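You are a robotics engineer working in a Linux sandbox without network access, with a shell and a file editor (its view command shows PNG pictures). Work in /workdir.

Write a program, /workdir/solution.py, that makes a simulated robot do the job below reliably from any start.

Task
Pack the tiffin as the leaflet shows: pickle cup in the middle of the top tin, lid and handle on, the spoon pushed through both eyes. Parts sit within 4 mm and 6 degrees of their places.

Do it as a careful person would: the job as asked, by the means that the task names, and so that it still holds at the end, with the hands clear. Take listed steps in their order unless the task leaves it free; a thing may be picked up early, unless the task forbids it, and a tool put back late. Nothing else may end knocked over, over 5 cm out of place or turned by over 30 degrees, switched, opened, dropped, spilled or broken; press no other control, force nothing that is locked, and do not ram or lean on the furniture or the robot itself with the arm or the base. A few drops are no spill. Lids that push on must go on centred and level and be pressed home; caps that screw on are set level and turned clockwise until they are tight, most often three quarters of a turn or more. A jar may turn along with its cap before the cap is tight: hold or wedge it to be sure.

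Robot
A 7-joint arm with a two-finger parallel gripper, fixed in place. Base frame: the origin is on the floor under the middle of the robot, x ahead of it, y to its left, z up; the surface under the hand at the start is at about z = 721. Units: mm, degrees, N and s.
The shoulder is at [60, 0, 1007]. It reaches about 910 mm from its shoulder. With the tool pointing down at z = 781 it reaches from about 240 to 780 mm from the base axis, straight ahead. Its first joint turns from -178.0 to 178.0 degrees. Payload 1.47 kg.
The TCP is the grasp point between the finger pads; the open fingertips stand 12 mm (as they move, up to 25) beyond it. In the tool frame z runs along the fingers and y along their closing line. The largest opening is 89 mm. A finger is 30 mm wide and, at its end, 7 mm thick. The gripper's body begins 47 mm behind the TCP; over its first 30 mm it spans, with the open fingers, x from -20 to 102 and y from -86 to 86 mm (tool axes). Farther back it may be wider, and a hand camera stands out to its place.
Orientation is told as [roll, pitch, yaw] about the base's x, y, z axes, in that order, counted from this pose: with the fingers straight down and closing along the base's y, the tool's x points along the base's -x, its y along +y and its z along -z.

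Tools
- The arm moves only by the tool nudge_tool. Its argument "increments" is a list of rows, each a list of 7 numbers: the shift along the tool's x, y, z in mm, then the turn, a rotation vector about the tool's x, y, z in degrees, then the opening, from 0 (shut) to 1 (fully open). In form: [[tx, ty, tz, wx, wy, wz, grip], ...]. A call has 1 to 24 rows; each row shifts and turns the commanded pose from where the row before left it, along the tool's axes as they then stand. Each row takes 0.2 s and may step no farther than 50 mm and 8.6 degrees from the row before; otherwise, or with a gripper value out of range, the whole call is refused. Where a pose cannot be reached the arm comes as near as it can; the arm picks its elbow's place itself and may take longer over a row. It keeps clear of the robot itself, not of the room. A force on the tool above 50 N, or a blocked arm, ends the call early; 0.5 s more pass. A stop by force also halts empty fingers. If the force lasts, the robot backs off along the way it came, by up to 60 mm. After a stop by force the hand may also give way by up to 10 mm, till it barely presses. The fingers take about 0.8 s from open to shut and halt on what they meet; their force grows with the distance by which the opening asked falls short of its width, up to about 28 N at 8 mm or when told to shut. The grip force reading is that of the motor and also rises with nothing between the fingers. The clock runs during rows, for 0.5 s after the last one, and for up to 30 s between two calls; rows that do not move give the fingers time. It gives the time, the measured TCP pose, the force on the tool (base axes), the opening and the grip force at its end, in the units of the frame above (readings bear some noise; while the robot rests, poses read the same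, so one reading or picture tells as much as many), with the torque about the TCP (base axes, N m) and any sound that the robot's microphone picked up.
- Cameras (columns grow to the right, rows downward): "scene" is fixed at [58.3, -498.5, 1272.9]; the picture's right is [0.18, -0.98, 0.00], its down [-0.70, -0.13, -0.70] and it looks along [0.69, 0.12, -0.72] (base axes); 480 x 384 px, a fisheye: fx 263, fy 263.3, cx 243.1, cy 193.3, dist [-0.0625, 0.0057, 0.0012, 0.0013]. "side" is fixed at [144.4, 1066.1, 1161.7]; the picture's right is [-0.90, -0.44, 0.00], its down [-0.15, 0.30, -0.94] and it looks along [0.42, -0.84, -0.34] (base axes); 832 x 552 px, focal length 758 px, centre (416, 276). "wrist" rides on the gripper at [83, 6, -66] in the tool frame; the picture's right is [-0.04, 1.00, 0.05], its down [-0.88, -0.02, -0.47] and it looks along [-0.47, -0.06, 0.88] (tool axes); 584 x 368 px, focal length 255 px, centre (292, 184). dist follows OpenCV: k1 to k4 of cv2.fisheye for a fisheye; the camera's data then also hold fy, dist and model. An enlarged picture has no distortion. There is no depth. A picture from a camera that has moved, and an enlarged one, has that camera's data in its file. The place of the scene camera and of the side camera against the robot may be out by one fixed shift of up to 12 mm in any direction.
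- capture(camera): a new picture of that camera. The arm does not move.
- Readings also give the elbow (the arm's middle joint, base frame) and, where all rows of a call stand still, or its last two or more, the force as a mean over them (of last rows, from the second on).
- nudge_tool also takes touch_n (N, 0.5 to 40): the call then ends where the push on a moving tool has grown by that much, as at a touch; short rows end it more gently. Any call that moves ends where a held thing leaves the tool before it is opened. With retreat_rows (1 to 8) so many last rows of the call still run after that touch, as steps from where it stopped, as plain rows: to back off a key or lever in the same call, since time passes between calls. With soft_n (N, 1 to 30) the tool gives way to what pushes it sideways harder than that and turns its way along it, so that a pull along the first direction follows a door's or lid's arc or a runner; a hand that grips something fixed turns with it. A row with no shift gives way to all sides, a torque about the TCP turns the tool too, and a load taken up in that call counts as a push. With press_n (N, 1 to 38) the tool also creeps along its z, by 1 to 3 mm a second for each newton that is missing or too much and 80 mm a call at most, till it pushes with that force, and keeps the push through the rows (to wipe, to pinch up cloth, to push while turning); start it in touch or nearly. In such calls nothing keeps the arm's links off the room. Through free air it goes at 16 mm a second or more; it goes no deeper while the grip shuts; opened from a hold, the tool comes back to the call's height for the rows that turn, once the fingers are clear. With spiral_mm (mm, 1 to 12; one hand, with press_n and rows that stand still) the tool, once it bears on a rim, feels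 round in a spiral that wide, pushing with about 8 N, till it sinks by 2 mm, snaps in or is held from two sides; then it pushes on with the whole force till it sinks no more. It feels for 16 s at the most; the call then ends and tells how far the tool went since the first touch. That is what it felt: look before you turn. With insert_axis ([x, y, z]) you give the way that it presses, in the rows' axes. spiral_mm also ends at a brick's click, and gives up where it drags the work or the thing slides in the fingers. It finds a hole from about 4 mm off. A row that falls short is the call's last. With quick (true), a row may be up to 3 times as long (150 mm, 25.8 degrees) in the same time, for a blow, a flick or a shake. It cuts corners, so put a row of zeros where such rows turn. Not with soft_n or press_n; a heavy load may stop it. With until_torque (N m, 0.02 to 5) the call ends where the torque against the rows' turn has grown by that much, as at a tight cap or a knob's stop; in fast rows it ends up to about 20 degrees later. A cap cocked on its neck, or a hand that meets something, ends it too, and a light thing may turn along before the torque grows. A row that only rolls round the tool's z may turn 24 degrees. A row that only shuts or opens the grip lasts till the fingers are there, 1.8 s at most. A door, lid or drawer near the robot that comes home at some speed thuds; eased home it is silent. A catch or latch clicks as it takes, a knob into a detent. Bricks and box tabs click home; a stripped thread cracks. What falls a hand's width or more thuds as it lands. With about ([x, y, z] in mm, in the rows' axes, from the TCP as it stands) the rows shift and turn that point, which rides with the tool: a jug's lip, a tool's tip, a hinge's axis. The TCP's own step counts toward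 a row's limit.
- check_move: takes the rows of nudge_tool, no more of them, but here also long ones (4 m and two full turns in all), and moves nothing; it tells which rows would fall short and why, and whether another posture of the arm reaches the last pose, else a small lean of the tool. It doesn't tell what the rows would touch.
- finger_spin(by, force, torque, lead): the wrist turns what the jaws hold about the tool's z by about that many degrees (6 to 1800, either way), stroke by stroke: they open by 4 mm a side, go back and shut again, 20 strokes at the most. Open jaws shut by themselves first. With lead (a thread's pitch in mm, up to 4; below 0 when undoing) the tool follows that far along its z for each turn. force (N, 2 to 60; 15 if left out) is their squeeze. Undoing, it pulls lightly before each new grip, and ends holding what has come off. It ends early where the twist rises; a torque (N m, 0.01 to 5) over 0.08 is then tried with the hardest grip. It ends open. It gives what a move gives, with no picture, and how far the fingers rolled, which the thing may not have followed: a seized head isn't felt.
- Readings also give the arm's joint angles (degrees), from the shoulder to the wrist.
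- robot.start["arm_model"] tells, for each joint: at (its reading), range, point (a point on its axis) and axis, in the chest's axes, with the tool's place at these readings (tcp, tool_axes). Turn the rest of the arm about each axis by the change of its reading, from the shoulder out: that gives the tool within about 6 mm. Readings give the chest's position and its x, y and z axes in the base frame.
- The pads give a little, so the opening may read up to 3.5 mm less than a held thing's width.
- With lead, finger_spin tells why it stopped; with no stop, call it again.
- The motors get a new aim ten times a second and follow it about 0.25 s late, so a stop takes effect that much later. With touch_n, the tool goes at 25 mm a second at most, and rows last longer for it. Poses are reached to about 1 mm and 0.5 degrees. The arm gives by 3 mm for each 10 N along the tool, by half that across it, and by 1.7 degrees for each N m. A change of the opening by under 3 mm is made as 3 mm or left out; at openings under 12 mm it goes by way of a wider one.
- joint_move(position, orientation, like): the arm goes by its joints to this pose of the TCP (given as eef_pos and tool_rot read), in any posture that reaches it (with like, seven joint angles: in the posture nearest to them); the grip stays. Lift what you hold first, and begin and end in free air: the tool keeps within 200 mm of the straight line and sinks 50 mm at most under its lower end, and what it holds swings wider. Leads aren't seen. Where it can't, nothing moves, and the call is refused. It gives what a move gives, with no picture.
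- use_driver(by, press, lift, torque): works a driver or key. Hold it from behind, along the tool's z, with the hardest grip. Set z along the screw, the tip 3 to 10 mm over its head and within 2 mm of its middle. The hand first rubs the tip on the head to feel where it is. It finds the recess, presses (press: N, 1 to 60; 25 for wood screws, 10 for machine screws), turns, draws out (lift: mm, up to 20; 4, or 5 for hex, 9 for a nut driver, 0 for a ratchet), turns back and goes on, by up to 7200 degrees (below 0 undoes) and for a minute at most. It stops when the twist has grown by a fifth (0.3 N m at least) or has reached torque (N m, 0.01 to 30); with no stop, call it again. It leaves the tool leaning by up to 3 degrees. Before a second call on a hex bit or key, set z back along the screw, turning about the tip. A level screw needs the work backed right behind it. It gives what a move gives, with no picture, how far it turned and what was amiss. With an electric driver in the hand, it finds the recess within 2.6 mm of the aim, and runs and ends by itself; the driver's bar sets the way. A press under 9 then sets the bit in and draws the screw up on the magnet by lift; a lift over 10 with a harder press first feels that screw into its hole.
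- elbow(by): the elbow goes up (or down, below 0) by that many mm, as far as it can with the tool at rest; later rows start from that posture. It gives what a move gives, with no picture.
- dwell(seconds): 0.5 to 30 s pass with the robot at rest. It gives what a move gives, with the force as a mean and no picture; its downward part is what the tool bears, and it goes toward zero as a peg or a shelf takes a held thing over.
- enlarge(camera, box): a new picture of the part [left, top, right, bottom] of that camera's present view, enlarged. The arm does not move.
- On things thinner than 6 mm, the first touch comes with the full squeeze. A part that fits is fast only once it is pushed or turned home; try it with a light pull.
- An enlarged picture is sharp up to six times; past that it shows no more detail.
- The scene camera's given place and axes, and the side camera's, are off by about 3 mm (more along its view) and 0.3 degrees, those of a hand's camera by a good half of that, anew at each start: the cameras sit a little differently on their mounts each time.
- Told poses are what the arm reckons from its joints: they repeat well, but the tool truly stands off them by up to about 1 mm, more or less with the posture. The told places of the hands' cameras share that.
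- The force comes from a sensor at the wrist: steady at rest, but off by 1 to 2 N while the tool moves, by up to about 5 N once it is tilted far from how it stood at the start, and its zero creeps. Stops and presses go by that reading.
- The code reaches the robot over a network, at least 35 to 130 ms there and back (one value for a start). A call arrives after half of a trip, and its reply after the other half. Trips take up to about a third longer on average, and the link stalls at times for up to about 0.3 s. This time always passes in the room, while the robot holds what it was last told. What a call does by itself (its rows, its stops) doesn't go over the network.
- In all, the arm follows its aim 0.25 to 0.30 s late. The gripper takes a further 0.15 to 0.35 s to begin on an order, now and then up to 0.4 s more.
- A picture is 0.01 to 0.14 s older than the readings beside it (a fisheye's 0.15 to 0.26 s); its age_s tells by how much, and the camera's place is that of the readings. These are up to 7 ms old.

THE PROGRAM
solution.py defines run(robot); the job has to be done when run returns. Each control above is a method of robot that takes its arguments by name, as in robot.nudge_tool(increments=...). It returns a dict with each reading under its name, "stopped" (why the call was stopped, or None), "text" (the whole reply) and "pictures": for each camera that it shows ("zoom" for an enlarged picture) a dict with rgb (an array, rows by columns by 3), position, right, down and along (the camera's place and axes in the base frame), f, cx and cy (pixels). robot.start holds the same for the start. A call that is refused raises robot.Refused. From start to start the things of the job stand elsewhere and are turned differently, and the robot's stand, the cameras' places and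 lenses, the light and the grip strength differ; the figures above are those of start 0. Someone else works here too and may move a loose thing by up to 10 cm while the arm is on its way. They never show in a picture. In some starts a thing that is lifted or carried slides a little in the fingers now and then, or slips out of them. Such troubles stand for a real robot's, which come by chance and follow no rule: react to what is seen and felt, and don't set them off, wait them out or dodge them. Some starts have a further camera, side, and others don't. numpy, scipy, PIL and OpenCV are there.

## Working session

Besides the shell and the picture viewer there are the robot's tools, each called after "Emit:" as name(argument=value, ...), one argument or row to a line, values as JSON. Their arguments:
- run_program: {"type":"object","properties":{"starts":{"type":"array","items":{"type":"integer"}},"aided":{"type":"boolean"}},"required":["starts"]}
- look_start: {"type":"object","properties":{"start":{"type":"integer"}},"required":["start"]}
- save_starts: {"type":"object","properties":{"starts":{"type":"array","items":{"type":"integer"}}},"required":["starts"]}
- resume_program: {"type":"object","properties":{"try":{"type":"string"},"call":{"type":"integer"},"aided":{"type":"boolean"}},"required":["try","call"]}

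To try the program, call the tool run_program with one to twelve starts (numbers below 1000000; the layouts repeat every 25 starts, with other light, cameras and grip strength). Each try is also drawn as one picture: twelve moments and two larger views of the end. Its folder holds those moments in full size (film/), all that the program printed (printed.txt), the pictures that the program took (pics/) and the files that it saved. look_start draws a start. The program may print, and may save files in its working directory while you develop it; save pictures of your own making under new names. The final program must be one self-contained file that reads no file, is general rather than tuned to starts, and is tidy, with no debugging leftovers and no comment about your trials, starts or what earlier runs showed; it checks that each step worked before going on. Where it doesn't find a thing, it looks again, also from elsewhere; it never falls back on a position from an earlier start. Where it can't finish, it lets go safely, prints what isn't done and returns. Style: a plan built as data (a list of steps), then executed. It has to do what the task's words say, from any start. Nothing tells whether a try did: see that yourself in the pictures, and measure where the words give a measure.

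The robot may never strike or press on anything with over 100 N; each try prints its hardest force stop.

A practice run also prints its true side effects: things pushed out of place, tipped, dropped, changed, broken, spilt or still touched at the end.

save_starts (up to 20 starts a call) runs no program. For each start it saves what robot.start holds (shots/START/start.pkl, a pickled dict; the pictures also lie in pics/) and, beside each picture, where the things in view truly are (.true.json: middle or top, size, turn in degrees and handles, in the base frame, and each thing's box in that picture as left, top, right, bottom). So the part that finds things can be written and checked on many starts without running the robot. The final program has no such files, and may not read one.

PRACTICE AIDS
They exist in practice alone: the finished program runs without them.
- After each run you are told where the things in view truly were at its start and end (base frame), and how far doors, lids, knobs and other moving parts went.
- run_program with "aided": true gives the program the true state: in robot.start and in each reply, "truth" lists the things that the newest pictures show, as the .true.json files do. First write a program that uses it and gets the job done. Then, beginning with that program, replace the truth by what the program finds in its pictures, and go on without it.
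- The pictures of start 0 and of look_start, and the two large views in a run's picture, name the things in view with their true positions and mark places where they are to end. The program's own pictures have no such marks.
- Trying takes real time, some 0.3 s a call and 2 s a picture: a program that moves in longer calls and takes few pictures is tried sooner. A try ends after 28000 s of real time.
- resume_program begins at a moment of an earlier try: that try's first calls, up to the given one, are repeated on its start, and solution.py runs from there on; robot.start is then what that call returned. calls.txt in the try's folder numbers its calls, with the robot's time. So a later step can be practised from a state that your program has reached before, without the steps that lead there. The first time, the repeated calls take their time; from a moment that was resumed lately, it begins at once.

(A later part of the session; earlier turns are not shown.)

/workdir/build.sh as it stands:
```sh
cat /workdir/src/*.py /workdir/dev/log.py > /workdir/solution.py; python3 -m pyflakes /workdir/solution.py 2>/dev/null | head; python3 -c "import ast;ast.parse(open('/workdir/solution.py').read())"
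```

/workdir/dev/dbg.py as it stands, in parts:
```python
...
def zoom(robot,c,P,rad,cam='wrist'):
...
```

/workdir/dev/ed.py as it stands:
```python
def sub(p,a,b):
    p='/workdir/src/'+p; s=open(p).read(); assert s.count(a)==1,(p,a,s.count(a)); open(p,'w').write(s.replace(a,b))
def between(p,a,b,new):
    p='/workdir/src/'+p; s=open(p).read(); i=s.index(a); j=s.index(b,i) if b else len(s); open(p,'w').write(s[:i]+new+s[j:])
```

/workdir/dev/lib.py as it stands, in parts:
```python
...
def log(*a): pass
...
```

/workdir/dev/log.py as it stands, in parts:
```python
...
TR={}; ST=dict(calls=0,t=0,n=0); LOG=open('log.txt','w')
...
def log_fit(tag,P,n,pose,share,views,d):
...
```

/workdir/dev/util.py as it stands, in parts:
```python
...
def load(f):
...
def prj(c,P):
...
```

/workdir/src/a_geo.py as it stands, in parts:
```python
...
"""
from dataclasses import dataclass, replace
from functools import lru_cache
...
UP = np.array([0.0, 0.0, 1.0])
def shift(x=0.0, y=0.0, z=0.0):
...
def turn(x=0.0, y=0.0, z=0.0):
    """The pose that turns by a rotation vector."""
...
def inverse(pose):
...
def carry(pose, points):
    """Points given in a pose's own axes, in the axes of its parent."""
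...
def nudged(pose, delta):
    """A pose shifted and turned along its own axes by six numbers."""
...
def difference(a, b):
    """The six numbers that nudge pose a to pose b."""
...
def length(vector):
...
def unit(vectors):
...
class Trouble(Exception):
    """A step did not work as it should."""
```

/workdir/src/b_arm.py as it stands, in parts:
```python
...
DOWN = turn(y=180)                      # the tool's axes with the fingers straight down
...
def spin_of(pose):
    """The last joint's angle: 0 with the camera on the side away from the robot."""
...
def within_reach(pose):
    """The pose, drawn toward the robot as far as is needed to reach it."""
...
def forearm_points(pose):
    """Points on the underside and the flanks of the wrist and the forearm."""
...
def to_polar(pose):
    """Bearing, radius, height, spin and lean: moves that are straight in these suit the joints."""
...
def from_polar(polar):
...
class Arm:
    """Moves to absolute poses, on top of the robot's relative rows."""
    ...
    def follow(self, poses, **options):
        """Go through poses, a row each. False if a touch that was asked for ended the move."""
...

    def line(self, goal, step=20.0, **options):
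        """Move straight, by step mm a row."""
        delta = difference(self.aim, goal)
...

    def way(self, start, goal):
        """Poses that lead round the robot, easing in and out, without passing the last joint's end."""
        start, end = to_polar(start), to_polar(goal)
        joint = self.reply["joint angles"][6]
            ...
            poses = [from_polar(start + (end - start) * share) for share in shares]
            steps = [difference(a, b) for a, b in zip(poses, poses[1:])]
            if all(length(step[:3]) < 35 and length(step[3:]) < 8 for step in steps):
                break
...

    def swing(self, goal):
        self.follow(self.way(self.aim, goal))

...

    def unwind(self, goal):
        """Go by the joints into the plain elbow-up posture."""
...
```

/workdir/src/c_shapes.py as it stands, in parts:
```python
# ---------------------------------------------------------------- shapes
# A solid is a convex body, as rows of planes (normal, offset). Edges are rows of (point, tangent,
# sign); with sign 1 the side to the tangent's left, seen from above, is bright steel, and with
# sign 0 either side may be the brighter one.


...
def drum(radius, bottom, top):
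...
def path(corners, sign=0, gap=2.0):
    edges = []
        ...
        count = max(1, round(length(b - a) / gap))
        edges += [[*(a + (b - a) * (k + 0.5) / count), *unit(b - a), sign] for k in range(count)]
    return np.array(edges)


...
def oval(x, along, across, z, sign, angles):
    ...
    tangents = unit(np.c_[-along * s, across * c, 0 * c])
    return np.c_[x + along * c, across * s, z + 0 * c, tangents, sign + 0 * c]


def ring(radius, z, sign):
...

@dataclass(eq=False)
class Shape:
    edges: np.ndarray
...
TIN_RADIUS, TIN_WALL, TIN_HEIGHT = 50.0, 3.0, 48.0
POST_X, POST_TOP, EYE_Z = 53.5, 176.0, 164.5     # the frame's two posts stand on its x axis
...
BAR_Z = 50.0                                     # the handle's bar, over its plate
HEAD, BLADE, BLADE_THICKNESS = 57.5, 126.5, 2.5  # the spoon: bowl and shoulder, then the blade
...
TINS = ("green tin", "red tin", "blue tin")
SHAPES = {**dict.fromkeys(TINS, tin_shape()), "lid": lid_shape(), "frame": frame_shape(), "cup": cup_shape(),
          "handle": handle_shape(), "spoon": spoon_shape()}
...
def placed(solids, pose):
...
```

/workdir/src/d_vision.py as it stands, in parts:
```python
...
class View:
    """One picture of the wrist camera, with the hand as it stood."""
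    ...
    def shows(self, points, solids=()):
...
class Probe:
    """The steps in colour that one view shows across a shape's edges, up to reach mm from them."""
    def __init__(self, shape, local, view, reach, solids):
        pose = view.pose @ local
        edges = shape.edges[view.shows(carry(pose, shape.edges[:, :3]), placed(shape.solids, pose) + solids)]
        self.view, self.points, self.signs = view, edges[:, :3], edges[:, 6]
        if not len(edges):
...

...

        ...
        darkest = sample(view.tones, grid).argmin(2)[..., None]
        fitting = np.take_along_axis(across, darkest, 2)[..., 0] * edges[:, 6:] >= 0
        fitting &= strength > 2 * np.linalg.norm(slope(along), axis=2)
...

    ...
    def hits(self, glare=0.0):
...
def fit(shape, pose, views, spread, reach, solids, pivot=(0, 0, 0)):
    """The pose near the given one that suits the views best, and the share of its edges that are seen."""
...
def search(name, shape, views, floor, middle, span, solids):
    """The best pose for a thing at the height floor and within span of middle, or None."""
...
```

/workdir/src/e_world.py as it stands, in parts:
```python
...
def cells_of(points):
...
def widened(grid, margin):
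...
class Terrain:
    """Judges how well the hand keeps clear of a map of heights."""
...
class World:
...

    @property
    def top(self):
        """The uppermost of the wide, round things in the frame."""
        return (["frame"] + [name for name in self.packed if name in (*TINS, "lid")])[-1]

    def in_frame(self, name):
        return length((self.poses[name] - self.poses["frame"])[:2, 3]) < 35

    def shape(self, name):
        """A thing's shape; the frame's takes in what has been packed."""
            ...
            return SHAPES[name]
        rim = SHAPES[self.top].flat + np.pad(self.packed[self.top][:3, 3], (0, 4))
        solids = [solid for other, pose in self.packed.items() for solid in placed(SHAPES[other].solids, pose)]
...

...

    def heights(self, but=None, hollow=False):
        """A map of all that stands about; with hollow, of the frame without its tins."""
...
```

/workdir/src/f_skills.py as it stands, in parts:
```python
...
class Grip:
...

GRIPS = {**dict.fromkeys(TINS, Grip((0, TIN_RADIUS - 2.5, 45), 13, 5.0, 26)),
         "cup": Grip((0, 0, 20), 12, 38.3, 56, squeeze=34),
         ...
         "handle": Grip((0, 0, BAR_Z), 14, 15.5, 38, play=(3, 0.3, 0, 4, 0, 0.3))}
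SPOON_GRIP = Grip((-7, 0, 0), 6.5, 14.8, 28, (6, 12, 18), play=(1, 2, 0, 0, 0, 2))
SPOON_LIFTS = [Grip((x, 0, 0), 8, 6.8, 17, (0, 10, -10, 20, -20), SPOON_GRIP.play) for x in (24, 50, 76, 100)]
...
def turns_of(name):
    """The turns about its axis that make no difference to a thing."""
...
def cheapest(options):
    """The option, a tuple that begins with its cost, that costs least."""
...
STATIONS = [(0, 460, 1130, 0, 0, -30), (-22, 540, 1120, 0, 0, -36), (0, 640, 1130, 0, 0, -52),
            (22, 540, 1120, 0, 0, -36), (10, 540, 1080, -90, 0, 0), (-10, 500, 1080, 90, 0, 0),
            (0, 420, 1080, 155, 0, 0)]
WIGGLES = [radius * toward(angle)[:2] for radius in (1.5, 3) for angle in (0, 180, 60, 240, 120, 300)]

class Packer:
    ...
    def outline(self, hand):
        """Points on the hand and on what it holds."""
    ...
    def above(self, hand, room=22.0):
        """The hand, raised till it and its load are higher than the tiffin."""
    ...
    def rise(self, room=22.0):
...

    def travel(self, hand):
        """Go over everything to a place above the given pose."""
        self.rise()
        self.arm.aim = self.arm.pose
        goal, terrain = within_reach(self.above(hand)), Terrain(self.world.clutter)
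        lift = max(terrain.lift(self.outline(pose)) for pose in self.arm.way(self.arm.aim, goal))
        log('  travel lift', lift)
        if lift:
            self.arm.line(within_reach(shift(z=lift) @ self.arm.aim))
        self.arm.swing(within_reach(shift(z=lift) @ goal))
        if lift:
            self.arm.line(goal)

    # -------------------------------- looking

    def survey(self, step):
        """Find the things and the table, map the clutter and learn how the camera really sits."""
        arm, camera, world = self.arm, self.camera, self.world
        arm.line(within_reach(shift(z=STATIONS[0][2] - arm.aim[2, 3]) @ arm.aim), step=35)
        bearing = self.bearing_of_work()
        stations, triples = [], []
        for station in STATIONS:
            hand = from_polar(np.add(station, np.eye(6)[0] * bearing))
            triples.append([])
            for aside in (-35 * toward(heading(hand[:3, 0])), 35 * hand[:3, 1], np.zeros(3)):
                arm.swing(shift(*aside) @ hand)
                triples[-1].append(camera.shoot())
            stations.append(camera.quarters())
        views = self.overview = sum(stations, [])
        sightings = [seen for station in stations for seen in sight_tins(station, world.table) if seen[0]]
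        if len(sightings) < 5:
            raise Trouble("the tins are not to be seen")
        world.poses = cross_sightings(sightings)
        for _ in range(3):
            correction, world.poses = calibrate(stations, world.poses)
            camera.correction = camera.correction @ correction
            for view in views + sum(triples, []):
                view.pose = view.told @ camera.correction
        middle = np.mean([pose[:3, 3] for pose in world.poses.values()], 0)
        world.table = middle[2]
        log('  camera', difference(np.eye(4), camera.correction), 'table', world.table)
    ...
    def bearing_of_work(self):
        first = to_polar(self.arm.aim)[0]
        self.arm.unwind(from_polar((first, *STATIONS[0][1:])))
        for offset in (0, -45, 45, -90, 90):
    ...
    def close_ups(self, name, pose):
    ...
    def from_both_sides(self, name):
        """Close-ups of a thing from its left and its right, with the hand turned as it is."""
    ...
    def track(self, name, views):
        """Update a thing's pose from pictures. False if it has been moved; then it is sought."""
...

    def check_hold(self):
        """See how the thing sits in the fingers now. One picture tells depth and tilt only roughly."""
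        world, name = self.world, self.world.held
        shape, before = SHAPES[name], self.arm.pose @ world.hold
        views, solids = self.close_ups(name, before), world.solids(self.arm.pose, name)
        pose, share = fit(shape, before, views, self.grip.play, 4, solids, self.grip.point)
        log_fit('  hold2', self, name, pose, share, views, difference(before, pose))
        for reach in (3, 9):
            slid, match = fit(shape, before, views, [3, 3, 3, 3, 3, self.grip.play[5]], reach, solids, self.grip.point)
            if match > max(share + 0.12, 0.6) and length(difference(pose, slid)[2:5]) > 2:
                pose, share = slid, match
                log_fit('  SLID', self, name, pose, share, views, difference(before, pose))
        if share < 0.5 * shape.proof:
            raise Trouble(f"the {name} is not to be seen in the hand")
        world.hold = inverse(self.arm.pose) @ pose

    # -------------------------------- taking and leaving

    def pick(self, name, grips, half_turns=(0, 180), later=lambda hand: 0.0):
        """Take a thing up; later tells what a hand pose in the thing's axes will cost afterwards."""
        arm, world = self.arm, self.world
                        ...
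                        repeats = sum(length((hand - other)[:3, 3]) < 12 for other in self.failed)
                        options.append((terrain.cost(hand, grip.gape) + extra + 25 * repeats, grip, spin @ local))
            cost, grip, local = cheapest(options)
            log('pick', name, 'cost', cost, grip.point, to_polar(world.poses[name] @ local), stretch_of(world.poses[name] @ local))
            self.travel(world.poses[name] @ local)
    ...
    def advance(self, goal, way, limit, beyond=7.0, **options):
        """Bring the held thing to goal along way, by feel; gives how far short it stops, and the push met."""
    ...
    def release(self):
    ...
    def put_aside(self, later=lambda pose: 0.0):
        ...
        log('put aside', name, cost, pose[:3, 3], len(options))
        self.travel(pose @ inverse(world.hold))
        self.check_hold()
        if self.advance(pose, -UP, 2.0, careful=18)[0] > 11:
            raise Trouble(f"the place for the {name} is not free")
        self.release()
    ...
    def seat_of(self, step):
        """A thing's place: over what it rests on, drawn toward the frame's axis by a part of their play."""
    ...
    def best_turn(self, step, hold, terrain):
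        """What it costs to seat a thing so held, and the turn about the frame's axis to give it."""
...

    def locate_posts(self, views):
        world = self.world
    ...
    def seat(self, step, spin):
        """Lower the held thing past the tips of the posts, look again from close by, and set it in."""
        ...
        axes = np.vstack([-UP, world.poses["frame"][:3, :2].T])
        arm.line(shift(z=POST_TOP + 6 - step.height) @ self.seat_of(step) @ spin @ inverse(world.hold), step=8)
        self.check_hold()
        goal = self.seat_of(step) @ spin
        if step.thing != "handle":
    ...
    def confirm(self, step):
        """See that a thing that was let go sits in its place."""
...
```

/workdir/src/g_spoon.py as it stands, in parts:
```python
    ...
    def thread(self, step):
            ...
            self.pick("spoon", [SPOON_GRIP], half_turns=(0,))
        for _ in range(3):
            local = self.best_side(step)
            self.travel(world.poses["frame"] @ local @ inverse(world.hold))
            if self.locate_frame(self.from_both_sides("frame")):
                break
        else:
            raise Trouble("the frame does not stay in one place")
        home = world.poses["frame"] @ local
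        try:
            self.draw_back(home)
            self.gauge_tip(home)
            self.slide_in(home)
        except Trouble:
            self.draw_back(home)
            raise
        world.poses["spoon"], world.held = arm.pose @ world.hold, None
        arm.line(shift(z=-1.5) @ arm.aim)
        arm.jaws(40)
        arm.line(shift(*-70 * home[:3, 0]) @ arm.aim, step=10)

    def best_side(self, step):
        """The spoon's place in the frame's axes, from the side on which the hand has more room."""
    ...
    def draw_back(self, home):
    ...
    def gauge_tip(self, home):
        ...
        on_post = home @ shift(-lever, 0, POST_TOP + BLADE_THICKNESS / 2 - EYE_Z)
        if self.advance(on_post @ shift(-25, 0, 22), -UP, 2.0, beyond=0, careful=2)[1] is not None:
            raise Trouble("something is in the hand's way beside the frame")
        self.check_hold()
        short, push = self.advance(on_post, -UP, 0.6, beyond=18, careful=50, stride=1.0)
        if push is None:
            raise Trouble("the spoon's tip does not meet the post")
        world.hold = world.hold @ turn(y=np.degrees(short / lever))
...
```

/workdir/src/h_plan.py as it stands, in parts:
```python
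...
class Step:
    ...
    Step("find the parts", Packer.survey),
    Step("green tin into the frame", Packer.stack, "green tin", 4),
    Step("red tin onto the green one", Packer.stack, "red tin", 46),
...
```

View /tmp/m.jpg

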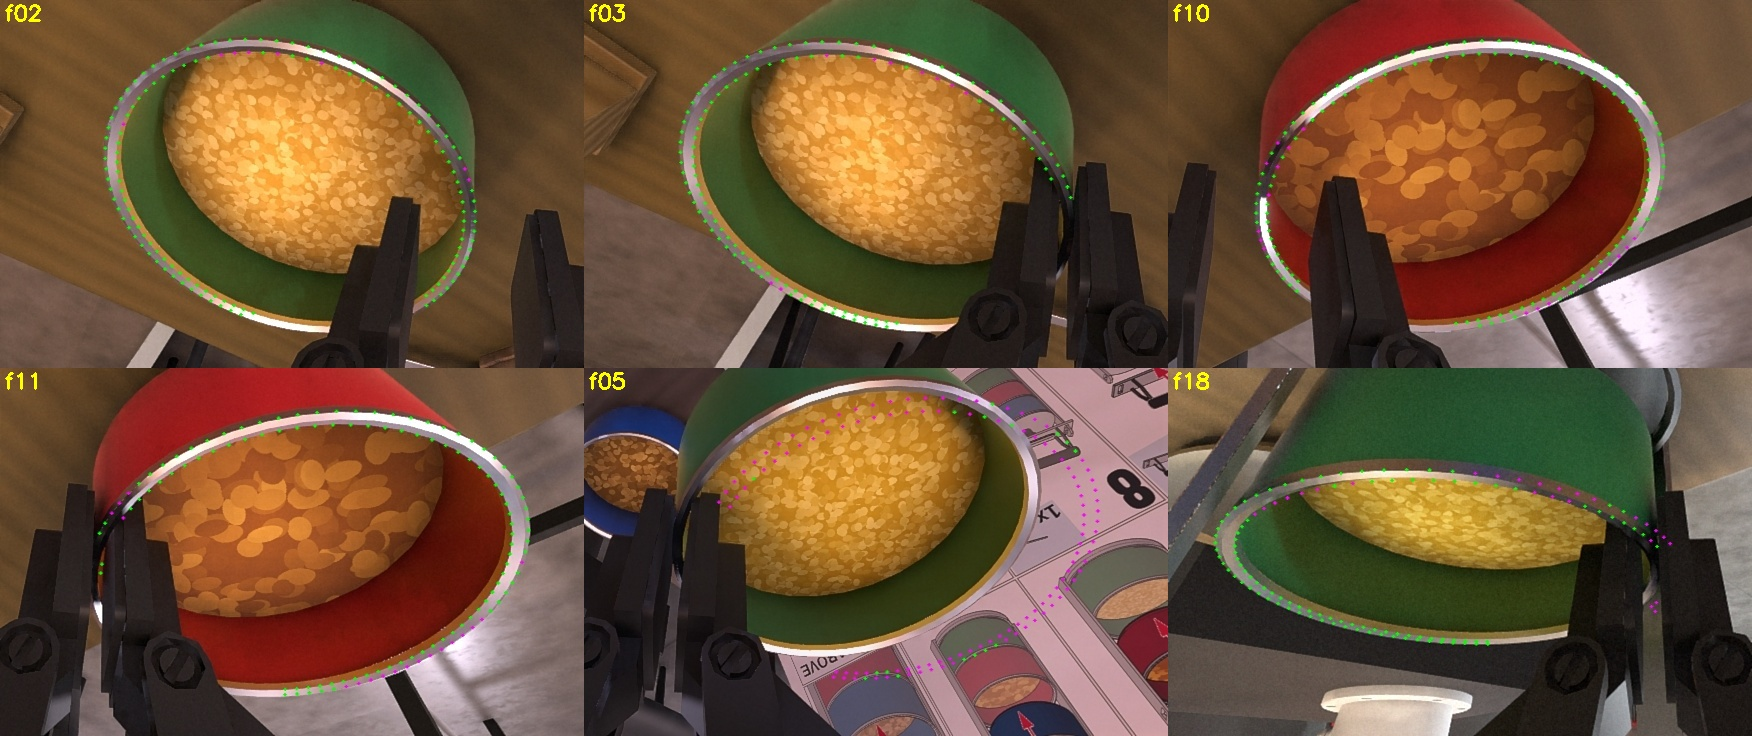

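```bash
cd /workdir/dev && python3 - <<'E'
from ed import *
sub('c_shapes.py','''# A solid is a convex body, as rows of planes (normal, offset). Edges are rows of (point, tangent,
# sign); with sign 1 the side to the tangent's left, seen from above, is bright steel, and with
# sign 0 either side may be the brighter one.
''','''# A solid is a convex body, as rows of planes (normal, offset). Edges are rows of (point, tangent,
# sign, bulge). With sign 1 the side to the tangent's left, as it is seen, is the brighter one, and
# with sign 0 either side may be. The outline of a round rod is seen by bulge to its axis' right.
''')
sub('c_shapes.py','*unit(b - a), sign] for','*unit(b - a), sign, 0] for')
sub('c_shapes.py','tangents, sign + 0 * c]','tangents, sign + 0 * c, 0 * c]')
sub('c_shapes.py','''@dataclass(eq=False)
class Shape''','''def rod(axis, radius):
    """Both outlines of a round rod that runs along the given edges."""
    return np.vstack([np.c_[axis[:, :6], side * axis[:, 6], np.full(len(axis), side * radius)] for side in (1, -1)])


@dataclass(eq=False)
class Shape''')
sub('d_vision.py','''        edges = shape.edges[view.shows(carry(pose, shape.edges[:, :3]), placed(shape.solids, pose) + solids)]
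''','''        edges = shape.edges.copy()
        edges[:, :3] += edges[:, 7:] * unit(np.cross(edges[:, 3:6], inverse(local)[:3, 3] - edges[:, :3]))
        edges = edges[view.shows(carry(pose, edges[:, :3]), placed(shape.solids, pose) + solids)]
''')
sub('d_vision.py',"[..., 0] * edges[:, 6:] >= 0","[..., 0] * self.signs[:, None] >= 0")
sub('d_vision.py',"*UP, 0]\n","*UP, 0, 0]\n")
sub('e_world.py',"np.pad(self.packed[self.top][:3, 3], (0, 4))","np.pad(self.packed[self.top][:3, 3], (0, 5))")
E
cat /workdir/runs/022_start4/pics/$(ls /workdir/runs/022_start4/pics | grep json | sed -n 60p); ls /workdir/runs/022_start4/pics | grep png | sed -n 58,72p; ./../lg 022 green red | head; ls ../shots/4 ../shots/4/pics
```

```text
{"position": [324.8, 218.7, 1148.7], "right": [-0.9647, 0.2547, -0.067], "down": [0.181, 0.8264, 0.5333], "along": [0.1912, 0.5024, -0.8432], "f": 482.6, "cx": 35.8, "cy": 345.5, "age_s": 0.022}090_zoom.png
091_zoom.png
092_zoom.png
093_zoom.png
099_zoom.png
100_zoom.png
101_zoom.png
102_zoom.png
103_zoom.png
108_zoom.png
124_zoom.png
129_zoom.png
130_zoom.png
131_zoom.png
133_zoom.png
[85 53s] STEP green tin into the frame
[86 84s] pick green tin cost 5.03 (0, 47.5, 45) [ 59.52 688.81 781.41 29.52 0. 0. ] 613.19
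[93 92s] track green tin 0.91 [-0.14 -0.08 0. 0. 0. 0. ] err [-0.5 -0.3 -0.3] -0.0 tilt 0 f01.jpg
[97 103s] track green tin 0.93 [-0.5 0.18 0. 0. 0. 0. ] err [-1. -0.1 -0.3] -0.0 tilt 0 f02.jpg
[107 116s] take: short by 0.19
[108 118s] take: opening 5.1 27.0
[110 120s] hold2 green tin 0.93 [-0.26 -0.47 -0.27 0. 0. 0. ] err [-1.1 -0. -0.1] -0.0 tilt 0 f03.jpg
[121 132s] track frame 0.95 [ 0.21 -0.28 0.15 0. 0. 0.24] err [-0.4 0.2 -0. ] 0.2 tilt 0 f04.jpg
[123 134s] hold2 green tin 0.87 [ 0.35 0.21 -0.07 -0. 0. 0. ] err [-0.2 0.7 1. ] 0.0 tilt 1 f05.jpg
[141 162s] hold2 green tin 0.85 [-0.62 -0.11 -0.58 -0. 0. -0. ] err [-0. 0.6 0.2] 0.0 tilt 1 f06.jpg
../shots/4:
pics
start.pkl

../shots/4/pics:
000_scene.json
000_scene.png
000_scene.true.json
000_side.json
000_side.png
000_side.true.json
000_wrist.json
000_wrist.png
000_wrist.true.json
```

```bash
cd /workdir && python3 -c "
import pickle
T=pickle.load(open('runs/021_start8/TR.pkl','rb')); print(T['tiffin handle']); T=pickle.load(open('runs/021_start9/TR.pkl','rb')); print(T['green tiffin tin'])"; df -h /workdir | tail -1; du -sh runs
```

```text
{'name': 'tiffin handle', 'centre': [537.0, 217.0, 737.0], 'size': [125.0, 30.0, 58.0], 'yaw': 122.0, 'tilt': 100, 'foot_top_z': [717.0, 757.0]}
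{'name': 'green tiffin tin', 'centre': [664.0, 199.0, 930.0], 'size': [100.0, 100.0, 48.0], 'yaw': 149.0, 'tilt': 9, 'foot_top_z': [896.0, 964.0]}
/dev/vda        252G  4.5G   77G   6% /
2.9G	runs
```

```bash
cd /workdir/dev && cat > t9.py <<'E'
from lib import *
import re
def views_of(run):
    L=open(run+'/log.txt').read(); corr=nudged(np.eye(4),np.array(re.search(r'camera \[(.*?)\]',L).group(1).split(),float)); table=float(re.search(r'table ([\d.]+)',L).group(1))
    P={n:np.array(v.split(),float) for n,v in re.findall(r'found (.*?) \[(.*?)\]',L)}
    fs=sorted(glob.glob(run+'/pics/*zoom.json'),key=lambda f:int(os.path.basename(f).split('_')[0]))
    return corr,P,fs
S=[]
for run in ['020_start0','020_start1','020_start2','020_start3','022_start4','021_start8']:
    run='/workdir/runs/'+run; corr,P,fs=views_of(run)
    st=pickle.load(open('/workdir/shots/%s/start.pkl'%run.split('start')[1],'rb'))
    class R: start=st
    a=Arm(R); mount=inverse(a.pose)@View(st['pictures']['wrist'],a.pose,88,np.eye(4)).told
    for n in TINS:
        k=0
        for f in fs:
            c=json.load(open(f))
            for q in('position','right','down','along'): c[q]=np.array(c[q])
            uv=prj(c,P[n]+47*UP)
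            if abs(uv-[292,184]).max()<30 and abs(c['f']-482)>8 and k<2:
                c=load(f); v=View(c,np.eye(4),26,corr); v=View(c,v.told@inverse(mount),26,corr); S.append((n,shift(*P[n]),v,k)); k+=1
pickle.dump(S,open('/tmp/S.pkl','wb')); print(len(S))
def test(tag,edges,solids):
    sh=Shape(edges,solids,(47,),edges); out=[[],[]]
    for n,p,v,k in S:
        q,s=fit(sh,p,[v],[3,3,3,3,3,0],3,[]); d=(q-p)[:3,3]; e=unit((v.pose-p)[:3,3]*[1,1,0]); out[k].append([s,d@e,d[2],np.degrees(q[:3,2]@e)])
    print(tag,*[f'{np.mean(o,0)} sd {np.std(o,0)}' for o in out])
test('now',SHAPES[TINS[0]].edges,SHAPES[TINS[0]].solids)
for R_,z,r in [(48.5,46.5,1.5),(48.5,46.5,1.8),(48.7,46.5,1.5),(48.7,46.5,1.8),(48.9,46.5,1.5)]:
    test((R_,z,r),rod(ring(R_,z,1),r),[drum(47,0,44.5)])
for n,p,v,k in S[1::2]:
    best=max((fit(Shape(ring(47,z,0),[],(0,),None),p,[v],[0,0,3,0,0,0],3,[])[::-1] for z in range(8,38,3)),key=lambda t:t[0]); print(n,round(best[0],2),round((best[1]-p)[2,3],1),end='; ')
E
python3 t9.py
```

```text
33
now [ 0.87  0.11  0.22 -0.14] sd [0.25 0.49 0.43 0.66] [ 0.69  0.35  0.58 -0.25] sd [0.4  1.13 0.94 0.64]
(48.5, 46.5, 1.5) [ 0.87  0.13  0.67 -0.27] sd [0.26 0.52 0.38 0.77] [ 0.66 -0.21  0.55  0.13] sd [0.4  1.01 1.5  1.4 ]
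(48.5, 46.5, 1.8) [ 0.86  0.12  0.64 -0.34] sd [0.26 0.48 0.39 0.69] [ 0.64 -0.03  0.38 -0.03] sd [0.38 0.93 1.48 1.41]
(48.7, 46.5, 1.5) [ 0.87 -0.27 -0.25 -0.35] sd [0.25 0.55 0.47 0.7 ] [ 0.67 -0.52  0.06  0.04] sd [0.4  1.07 1.95 1.54]
(48.7, 46.5, 1.8) [ 0.86 -0.23 -0.23 -0.32] sd [0.25 0.54 0.48 0.77] [ 0.64 -0.25  0.36  0.12] sd [0.38 0.61 1.19 1.2 ]
(48.9, 46.5, 1.5) [ 0.87 -0.62 -1.18 -0.27] sd [0.25 0.58 0.62 0.59] [ 0.67 -0.22  0.18 -0.25] sd [0.39 1.62 1.22 0.99]
green tin 0.4 8.2; red tin 0.59 10.6; blue tin 0.46 3.6; green tin 0.46 -3.9; red tin 0.47 3.9; blue tin 0.58 3.0; green tin 0.11 -5.2; red tin 0.14 -6.5; green tin 0.53 -8.2; red tin 0.52 -11.1; blue tin 0.58 12.7; green tin 0.64 3.3; red tin 0.52 -8.3; blue tin 0.98 12.0; green tin 0.08 1.2; red tin 0.3 -5.5; 
```

```bash
cd /workdir/dev && cat > t10.py <<'E'
from lib import *
S=pickle.load(open('/tmp/S.pkl','rb'))
S=[s for s in S if fit(SHAPES[TINS[0]],s[1],[s[2]],[3,3,0,0,0,0],3,[])[1]>.8]; print(len(S))
def test(tag,edges,solids):
    sh=Shape(edges,solids,(47,),edges); out=[[],[]]
    for n,p,v,k in S:
        q,s=fit(sh,p,[v],[3,3,3,3,3,0],3,[]); d=(q-p)[:3,3]; e=unit((v.pose-p)[:3,3]*[1,1,0]); out[int(v.pose[2,3]-p[2,3]<220)].append([s,(carry(q,47*UP)-carry(p,47*UP))@e,d[2],np.degrees(q[:3,2]@e)])
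    print(tag,*[f'{np.mean(o,0)} sd {np.std(o,0)}' for o in out])
test('now',SHAPES[TINS[0]].edges,SHAPES[TINS[0]].solids)
for R_,z,r in [(48.5,46.5,1.5),(48.65,46.5,1.2),(48.65,46.5,1.5),(48.65,46.5,1.8),(48.65,46.5,2.1),(48.8,46.5,1.5)]:
    test((R_,z,r),rod(ring(R_,z,1),r),[drum(47,0,44.5)])
for n,p,v,k in S:
    sc=[]
    for z in np.arange(6,40):
        pr=Probe(Shape(ring(47,z,0),[],(0,),None),inverse(v.pose)@p,v,1.0,[]); e=unit((v.pose-p)[:3,3]*[1,1,0]); m=pr.points@e<-15; sc.append(pr.hits()[m].mean())
    print(n,6+np.argmax(np.convolve(sc,[.5,1,.5],'same')),round(max(sc),2),end='; ')
E
python3 t10.py
```

```text
25
now [ 0.96 -0.12  0.25 -0.25] sd [0.03 0.47 0.49 0.25] [ 0.97 -0.17  0.24 -0.03] sd [0.02 0.78 0.36 0.09]
(48.5, 46.5, 1.5) [ 0.96 -0.12  0.73 -0.3 ] sd [0.03 0.46 0.44 0.37] [ 0.92 -0.17  0.57 -0.27] sd [0.05 0.76 0.22 0.37]
(48.65, 46.5, 1.2) [ 0.96 -0.45 -0.06 -0.28] sd [0.03 0.46 0.52 0.35] [ 0.96 -0.57  0.27  0.08] sd [0.04 0.85 0.34 0.11]
(48.65, 46.5, 1.5) [ 0.96 -0.44 -0.03 -0.32] sd [0.03 0.45 0.45 0.37] [ 0.92 -0.48  0.24 -0.26] sd [0.06 0.79 0.22 0.37]
(48.65, 46.5, 1.8) [ 0.95 -0.45 -0.02 -0.33] sd [0.03 0.45 0.44 0.38] [ 0.9  -0.47  0.08 -0.57] sd [0.05 0.79 0.32 0.33]
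(48.65, 46.5, 2.1) [ 0.9  -0.46 -0.04 -0.35] sd [0.06 0.46 0.41 0.46] [ 0.73 -0.58 -0.19 -0.43] sd [0.01 0.84 0.27 0.34]
(48.8, 46.5, 1.5) [ 0.96 -0.77 -0.77 -0.32] sd [0.03 0.46 0.48 0.36] [ 0.93 -0.78 -0.1  -0.27] sd [0.05 0.81 0.22 0.36]
green tin 27 0.5; green tin 24 0.53; red tin 25 0.83; blue tin 12 0.69; blue tin 12 0.84; green tin 27 0.97; green tin 25 1.0; red tin 25 0.97; blue tin 14 1.0; blue tin 17 0.97; green tin 26 0.71; red tin 26 0.97; blue tin 16 1.0; green tin 27 0.97; green tin 26 1.0; red tin 24 0.89; red tin 23 1.0; blue tin 16 0.94; blue tin 15 0.96; green tin 26 0.97; red tin 24 0.91; blue tin 15 0.97; green tin 27 0.99; red tin 25 1.0; blue tin 15 0.92; 
```

```bash
cd /workdir/dev && python3 - <<'E'
from ed import *
between('b_arm.py','    def line(self','    def way(self','''    def through(self, goals, step, **options):
        """Move straight from goal to goal, by step mm a row at most."""
        poses = []
        for start, goal in zip([self.aim] + goals, goals):
            delta = difference(start, goal)
            rows = int(max(length(delta[:3]) / step, length(delta[3:]) / 8)) + 1
            poses += [nudged(start, delta * (k + 1) / rows) for k in range(rows)]
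        return self.follow(poses + goals[-1:], **options)

    def line(self, goal, step=20.0, **options):
        return self.through([goal], step, **options)

''')
sub('b_arm.py','def way(self, start, goal):','def way(self, goal, step=35.0):')
sub('b_arm.py','start, end = to_polar(start), to_polar(goal)','start, end = to_polar(self.aim), to_polar(goal)')
sub('b_arm.py','''            steps = [difference(a, b) for a, b in zip(poses, poses[1:])]
            if all(length(step[:3]) < 35 and length(step[3:]) < 8 for step in steps):''','''            deltas = [difference(a, b) for a, b in zip(poses, poses[1:])]
            if all(length(delta[:3]) < step and length(delta[3:]) < 7.5 for delta in deltas):''')
sub('b_arm.py','self.follow(self.way(self.aim, goal))','self.follow(self.way(goal))')
sub('b_arm.py','''    def unwind(self, goal):''','''    @property
    def wound(self):
        """Whether the upper arm has twisted far out of the plain posture."""
        return abs(self.reply["joint angles"][2]) > 50

    def unwind(self, goal):''')

sub('e_world.py','''    def heights(self, but=None''','''    def route(self, start, end, radius):
        """Three points of a way for a load that is short and leads over bare table as far as it can."""
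        risk = 1 + 4 * widened(np.uint8(self.heights() > 0), radius) + 4 * (self.area == 0)

        def cost(corners):
            return sum(length((b - a)[:2]) * risk[cells_of(np.linspace(a, b, 30))].mean()
                       for a, b in zip(corners, corners[1:]))

        bends = [(start + end) / 2 + (x, y, 0) for x, y in product(range(-160, 161, 20), repeat=2)]
        return min((np.array([start, bend, end]) for bend in bends), key=cost)

    def heights(self, but=None''')

between('f_skills.py','GRIPS = {','SPOON_GRIP =','''GRIPS = {**{name: Grip((0, TIN_RADIUS - 2.5, 45), depth, 5.0, 26) for name, depth in zip(TINS, (15.5, 17.5, 20))},
         "cup": Grip((0, 0, 20), 15, 38.3, 56, squeeze=34),
         "lid": Grip((0, 0, 20), 8.5, 25.5, 46),
         "handle": Grip((0, 0, BAR_Z), 22, 15.5, 38, play=(3, 0.3, 0, 4, 0, 0.3))}
''')
between('f_skills.py','    def travel(self','    # -------------------------------- looking','''    def travel(self, hand):
        """Go over everything to a place above the given pose."""
        arm = self.arm
        self.rise()
        if arm.wound:
            self.straighten()
        arm.aim = arm.pose
        goal, terrain = within_reach(self.above(hand)), Terrain(self.world.clutter)
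        lift = max(terrain.lift(self.outline(pose)) for pose in arm.way(goal))
        log('  travel lift', lift)
        if lift:
            arm.line(within_reach(shift(z=lift) @ arm.aim))
        arm.swing(within_reach(shift(z=lift) @ goal))
        if lift:
            arm.line(goal)
        log('    joints', arm.reply['joint angles'])

    def straighten(self):
        """Bring the arm back into its plain posture, high over the table."""
        log('  UNWIND', self.arm.reply['joint angles'])
        self.arm.line(within_reach(shift(z=STATIONS[0][2] - self.arm.aim[2, 3]) @ self.arm.aim), step=35)
        self.arm.unwind(self.arm.aim)

    def convey(self, pose):
        """Carry the held thing to a pose: low, round other things, and rising only where it has to."""
        arm, world = self.arm, self.world
        arm.aim, goal = arm.pose, within_reach(pose @ inverse(world.hold))
        foot = SHAPES[world.held].flat[:, :3] * [1, 1, 0]
        middle, terrain = carry(world.hold, foot.mean(0)), Terrain(world.heights())
        corners = world.route(carry(arm.aim, middle), carry(goal, middle), np.ptp(foot, axis=0).sum() / 4)
        marks = np.cumsum([0] + [length(leg[:2]) for leg in np.diff(corners, axis=0)])
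        hands = [arm.aim] + arm.way(goal, step=15)
        for k, mark in enumerate(np.linspace(0, marks[-1], len(hands))):
            place = [np.interp(mark, marks, corners[:, axis]) for axis in (0, 1)] + [world.table + CARRY_HEIGHT]
            hands[k] = within_reach(shift(*place - carry(hands[k], middle)) @ hands[k])
        lifts = [terrain.lift(np.vstack([self.outline(hand), forearm_points(hand)])) for hand in hands]
        lifts = np.maximum.accumulate([arm.aim[2, 3] - hands[0][2, 3], *lifts, goal[2, 3] - hands[-1][2, 3]])[2:]
        log('  convey', marks, lifts[::4].round())
        arm.through([within_reach(shift(z=lift) @ hand) for lift, hand in zip(lifts, hands)] + [goal], step=18)
        log('    joints', arm.reply['joint angles'])

''')
sub('f_skills.py','''        arm.line(within_reach(shift(z=STATIONS[0][2] - arm.aim[2, 3]) @ arm.aim), step=35)
        bearing =''','''        self.straighten()
        bearing =''')
sub('f_skills.py','''        self.arm.unwind(self.arm.aim)
''','''        self.arm.unwind(self.arm.aim if goal is None else goal)
''')
sub('f_skills.py','def straighten(self):','def straighten(self, goal=None):')
sub('f_skills.py','''        self.straighten()
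        bearing =''','''        bearing =''')
sub('f_skills.py','self.arm.unwind(from_polar((first, *STATIONS[0][1:])))','self.straighten(from_polar((first, *STATIONS[0][1:])))')
sub('f_skills.py','''WIGGLES =''','''CARRY_HEIGHT = 72.0     # of a load over the table: clear of all the loose parts, wherever they may stand
SLIDES = [shift(x, 0, -drop) @ turn(x=sag) for x in (0, -6, 6) for drop in (3, 9, 15) for sag in (0, 5)]
WIGGLES =''')
between('f_skills.py','    def check_hold(self','    # -------------------------------- taking','''    def check_hold(self):
        """See how the thing sits in the fingers now. False if it has slid in them."""
        world, name, grip = self.world, self.world.held, self.grip
        shape, before, pads = SHAPES[name], self.arm.pose @ world.hold, shift(*grip.point)
        views, solids = self.close_ups(name, shift(z=-3) @ before), world.solids(self.arm.pose, name)
        pose, share = fit(shape, before, views, grip.play, 4, solids, grip.point)
        log_fit('  hold2', self, name, pose, share, views, difference(before, pose))
        if share < 0.85:
            free = [4, 1, 4, 4, 4, grip.play[5]]
            slid, match = max((fit(shape, before @ pads @ slide @ inverse(pads), views, free, 5, solids, grip.point)
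                               for slide in SLIDES), key=lambda result: result[1])
            if match > max(share + 0.12, 0.6) and length(difference(pose, slid)[2:5]) > 2:
                pose, share = fit(shape, slid, views, free, 2.5, solids, grip.point)
                log_fit('  SLID', self, name, pose, share, views, difference(before, pose))
        if share < 0.5 * shape.proof:
            raise Trouble(f"the {name} is not to be seen in the hand")
        world.hold = inverse(self.arm.pose) @ pose
        return length(difference(before, pose)) < 4

''')
sub('f_skills.py','''25 * repeats, grip, spin @ local))
            cost, grip, local = cheapest(options)
''','''25 * repeats, grip, spin, local))
            cost, grip, spin, local = cheapest(options)
            world.poses[name] = world.poses[name] @ spin
''')
sub('f_skills.py','''            self.check_hold()
            aside = push - (push @ way) * way
            offset = offset + unit(aside) if length(aside) > 0.25 * length(push) else next(guesses) @ axes[1:]
''','''            if self.check_hold():
                aside = push - (push @ way) * way
                offset = offset + unit(aside) if length(aside) > 0.25 * length(push) else next(guesses) @ axes[1:]
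''')
sub('f_skills.py','''        self.travel(pose @ inverse(world.hold))
        self.check_hold()
        if self.advance(pose, -UP, 2.0, careful=18)[0] > 11:
''','''        self.convey(shift(z=CARRY_HEIGHT) @ pose)
        with suppress(Trouble):
            self.check_hold()
        if self.advance(pose, -UP, 2.0, careful=25)[0] > 25:
''')
sub('a_geo.py','from dataclasses','from contextlib import suppress\nfrom dataclasses')
between('f_skills.py','''        for _ in range(3):
            _, spin = cheapest''','    def locate_posts','''        for _ in range(3):
            _, spin = cheapest([self.best_turn(step, world.hold, Terrain(world.heights(hollow=True)))])
            self.convey(shift(z=POST_TOP + 25 - step.height) @ self.seat_of(step) @ spin)
            if self.check_hold() and self.track("frame", self.close_ups("frame", world.poses["frame"])):
                break
        else:
            raise Trouble(f"the {name} or the frame does not stay in one place")
        self.seat(step, spin)
        self.release()
        self.confirm(step)

    def measure_frame(self, step):
        for _ in range(3):
            bearing, radius, height = to_polar(self.world.poses["frame"] @ DOWN)[:3]
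            self.travel(from_polar((bearing, radius, height, 0, 0, 0)))
            if self.track("frame", self.from_both_sides("frame")):
                return
        raise Trouble("the frame does not stay in one place")

''')
sub('f_skills.py','''inverse(world.hold), step=8)
        self.check_hold()
        goal =''','''inverse(world.hold), step=8)
        goal =''')
sub('h_plan.py','''    Step("green tin into''','''    Step("measure the frame", Packer.measure_frame),
    Step("green tin into''')
E
grep -n "locate_frame" -B6 -A12 ../src/g_spoon.py | head -40
```

```text
23-            self.lay_out(step)
24-        if not world.held:
25-            self.pick("spoon", [SPOON_GRIP], half_turns=(0,))
26-        for _ in range(3):
27-            local = self.best_side(step)
28-            self.travel(world.poses["frame"] @ local @ inverse(world.hold))
29:            if self.locate_frame(self.from_both_sides("frame")):
30-                break
31-        else:
32-            raise Trouble("the frame does not stay in one place")
33-        home = world.poses["frame"] @ local
34-        try:
35-            self.draw_back(home)
36-            self.gauge_tip(home)
37-            self.slide_in(home)
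38-        except Trouble:
39-            self.draw_back(home)
40-            raise
41-        world.poses["spoon"], world.held = arm.pose @ world.hold, None
```

```bash
cd /workdir/dev && python3 - <<'E'
from ed import *
between('f_skills.py','    def measure_frame','    def locate_posts','''    def measure_frame(self, step):
        """Look at the frame from both sides of the line of its posts."""
        for _ in range(3):
            hands = [self.world.poses["frame"] @ spin @ DOWN for spin in turns_of("frame")]
            self.travel(min(hands, key=lambda hand: abs(spin_of(hand))))
            views = self.from_both_sides("frame")
            if self.track("frame", views):
                return self.locate_posts(views)
        raise Trouble("the frame does not stay in one place")

''')
between('g_spoon.py','''        if not world.held:
            self.pick("spoon", [SPOON_GRIP]''','''        try:
            self.draw_back''','''        self.measure_frame(step)
        if not world.held:
            self.pick("spoon", [SPOON_GRIP], half_turns=(0,))
        home = world.poses["frame"] @ self.best_side(step)
        self.convey(home @ shift(-BLADE - 16, 0, 35))
''')
sub('g_spoon.py','''        try:
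            self.draw_back(home)
''','''        try:
''')
between('g_spoon.py','''        if self.advance(on_post @ shift(-25''','''        self.check_hold()
        short, push''','')
E
cd .. && sh build.sh && sed -i 's/stride|glance/stride|joints|glance/' lg && sed -i 's/TROUB|SLID/TROUB|REACH|SLID/' sm
```

```text
(no output)
```

Emit:
run_program(
  starts=[4,7,9],
  aided=true,
)

```text
start 4: the program ran to its end; ended at 950 s after 771 calls; force stops 0; side effects: none; picture: runs/024_start4/film.png
truly, at the start (base frame, mm): tiffin frame middle [552.0, 400.0, 813.0], turned -63.0 degrees; green tiffin tin middle [386.0, 635.0, 749.0], turned 135.0 degrees; red tiffin tin middle [458.0, 236.0, 749.0], turned 161.0 degrees; blue tiffin tin middle [530.0, 604.0, 749.0], turned -172.0 degrees; pickle cup middle [461.0, 375.0, 738.0], turned 99.0 degrees; tiffin lid middle [294.0, 291.0, 738.0], turned 62.0 degrees; tiffin handle middle [382.0, 427.0, 754.0], turned -90.0 degrees; locking spoon middle [311.0, 474.0, 730.0], turned -77.0 degrees; spoon rest middle [306.0, 466.0, 734.0], turned -113.0 degrees; stirring spoon middle [303.0, 757.0, 791.0], turned -104.0 degrees
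truly, at the end (base frame, mm): tiffin frame middle [553.0, 398.0, 813.0], turned -60.0 degrees; green tiffin tin middle [554.0, 399.0, 753.0], turned -134.0 degrees; red tiffin tin middle [555.0, 399.0, 795.0], turned -129.0 degrees; blue tiffin tin middle [555.0, 400.0, 837.0], turned 147.0 degrees; pickle cup middle [555.0, 399.0, 838.0], turned 48.0 degrees; tiffin lid middle [555.0, 400.0, 868.0], turned 113.0 degrees; tiffin handle middle [554.0, 399.0, 911.0], turned -60.0 degrees; locking spoon middle [311.0, 474.0, 730.0], turned -77.0 degrees; leaflet middle [781.0, 415.0, 857.0], turned -89.0 degrees
pickle cup into the middle of the blue tin, attempt 1: stopped in row 10: the held thing left the tool; the commanded pose is now the measured one
handle over both posts, attempt 1: the handle is not to be seen in the frame
handle over both posts, attempt 2: the handle is not to be seen in the frame
handle over both posts, attempt 3: the handle is not to be seen
handle over both posts, attempt 4: the handle is not to be seen
handle over both posts, attempt 5: the handle is not to be seen
Not done: handle over both posts; spoon off its rest; spoon through both eyes; spoon pushed home

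start 7: the program ran to its end; ended at 924 s after 730 calls; force stops 0; side effects: none; picture: runs/024_start7/film.png
truly, at the start (base frame, mm): tiffin frame middle [444.0, 219.0, 807.0], turned -72.0 degrees; green tiffin tin middle [563.0, 589.0, 743.0], turned 163.0 degrees; red tiffin tin middle [391.0, 570.0, 743.0], turned 11.0 degrees; blue tiffin tin middle [554.0, 309.0, 743.0], turned -13.0 degrees; pickle cup middle [597.0, 448.0, 732.0], turned -174.0 degrees; tiffin lid middle [320.0, 221.0, 732.0], turned -84.0 degrees; tiffin handle middle [417.0, 416.0, 748.0], turned -65.0 degrees; locking spoon middle [319.0, 396.0, 725.0], turned -102.0 degrees; spoon rest middle [321.0, 382.0, 728.0], turned -52.0 degrees
truly, at the end (base frame, mm): tiffin frame middle [446.0, 216.0, 807.0], turned -69.0 degrees; green tiffin tin middle [447.0, 216.0, 747.0], turned -45.0 degrees; red tiffin tin middle [447.0, 218.0, 789.0], turned 64.0 degrees; blue tiffin tin middle [447.0, 217.0, 831.0], turned 47.0 degrees; pickle cup middle [448.0, 217.0, 832.0], turned -148.0 degrees; tiffin lid middle [447.0, 217.0, 862.0], turned -142.0 degrees; tiffin handle middle [446.0, 216.0, 905.0], turned -68.0 degrees; locking spoon middle [319.0, 396.0, 725.0], turned -102.0 degrees
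handle over both posts, attempt 1: the handle is not to be seen in the frame
handle over both posts, attempt 2: the handle is not to be seen
handle over both posts, attempt 3: the handle is not to be seen
handle over both posts, attempt 4: the handle is not to be seen
handle over both posts, attempt 5: the handle is not to be seen
Not done: handle over both posts; spoon off its rest; spoon through both eyes; spoon pushed home

start 9: the program ran to its end; ended at 962 s after 739 calls; force stops 0; side effects: none; picture: runs/024_start9/film.png
truly, at the start (base frame, mm): tiffin frame middle [487.0, 51.0, 816.0], turned -129.0 degrees; green tiffin tin middle [705.0, 277.0, 752.0], turned 148.0 degrees; red tiffin tin middle [717.0, 54.0, 752.0], turned -85.0 degrees; blue tiffin tin middle [334.0, 45.0, 752.0], turned 71.0 degrees; pickle cup middle [361.0, 334.0, 741.0], turned 90.0 degrees; tiffin lid middle [338.0, 220.0, 741.0], turned 7.0 degrees; tiffin handle middle [529.0, 162.0, 757.0], turned 180.0 degrees; locking spoon middle [508.0, 267.0, 734.0], turned -165.0 degrees; leaflet middle [545.0, -145.0, 860.0], turned -178.0 degrees
truly, at the end (base frame, mm): tiffin frame middle [488.0, 52.0, 816.0], turned -128.0 degrees; green tiffin tin middle [490.0, 52.0, 756.0], turned 148.0 degrees; red tiffin tin middle [490.0, 51.0, 798.0], turned 23.0 degrees; blue tiffin tin middle [491.0, 51.0, 840.0], turned -35.0 degrees; pickle cup middle [492.0, 50.0, 841.0], turned 69.0 degrees; tiffin lid middle [491.0, 51.0, 871.0], turned -1.0 degrees; tiffin handle middle [490.0, 52.0, 914.0], turned -128.0 degrees; locking spoon middle [508.0, 267.0, 734.0], turned -165.0 degrees; leaflet middle [545.0, -145.0, 860.0], turned -178.0 degrees
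red tin onto the green one, attempt 1: stopped in row 5: the held thing left the tool; the commanded pose is now the measured one
handle over both posts, attempt 1: the handle is not to be seen in the frame
handle over both posts, attempt 2: the handle is not to be seen
handle over both posts, attempt 3: the handle is not to be seen
handle over both posts, attempt 4: the handle is not to be seen
handle over both posts, attempt 5: the handle is not to be seen
Not done: handle over both posts; spoon off its rest; spoon through both eyes; spoon pushed home
```

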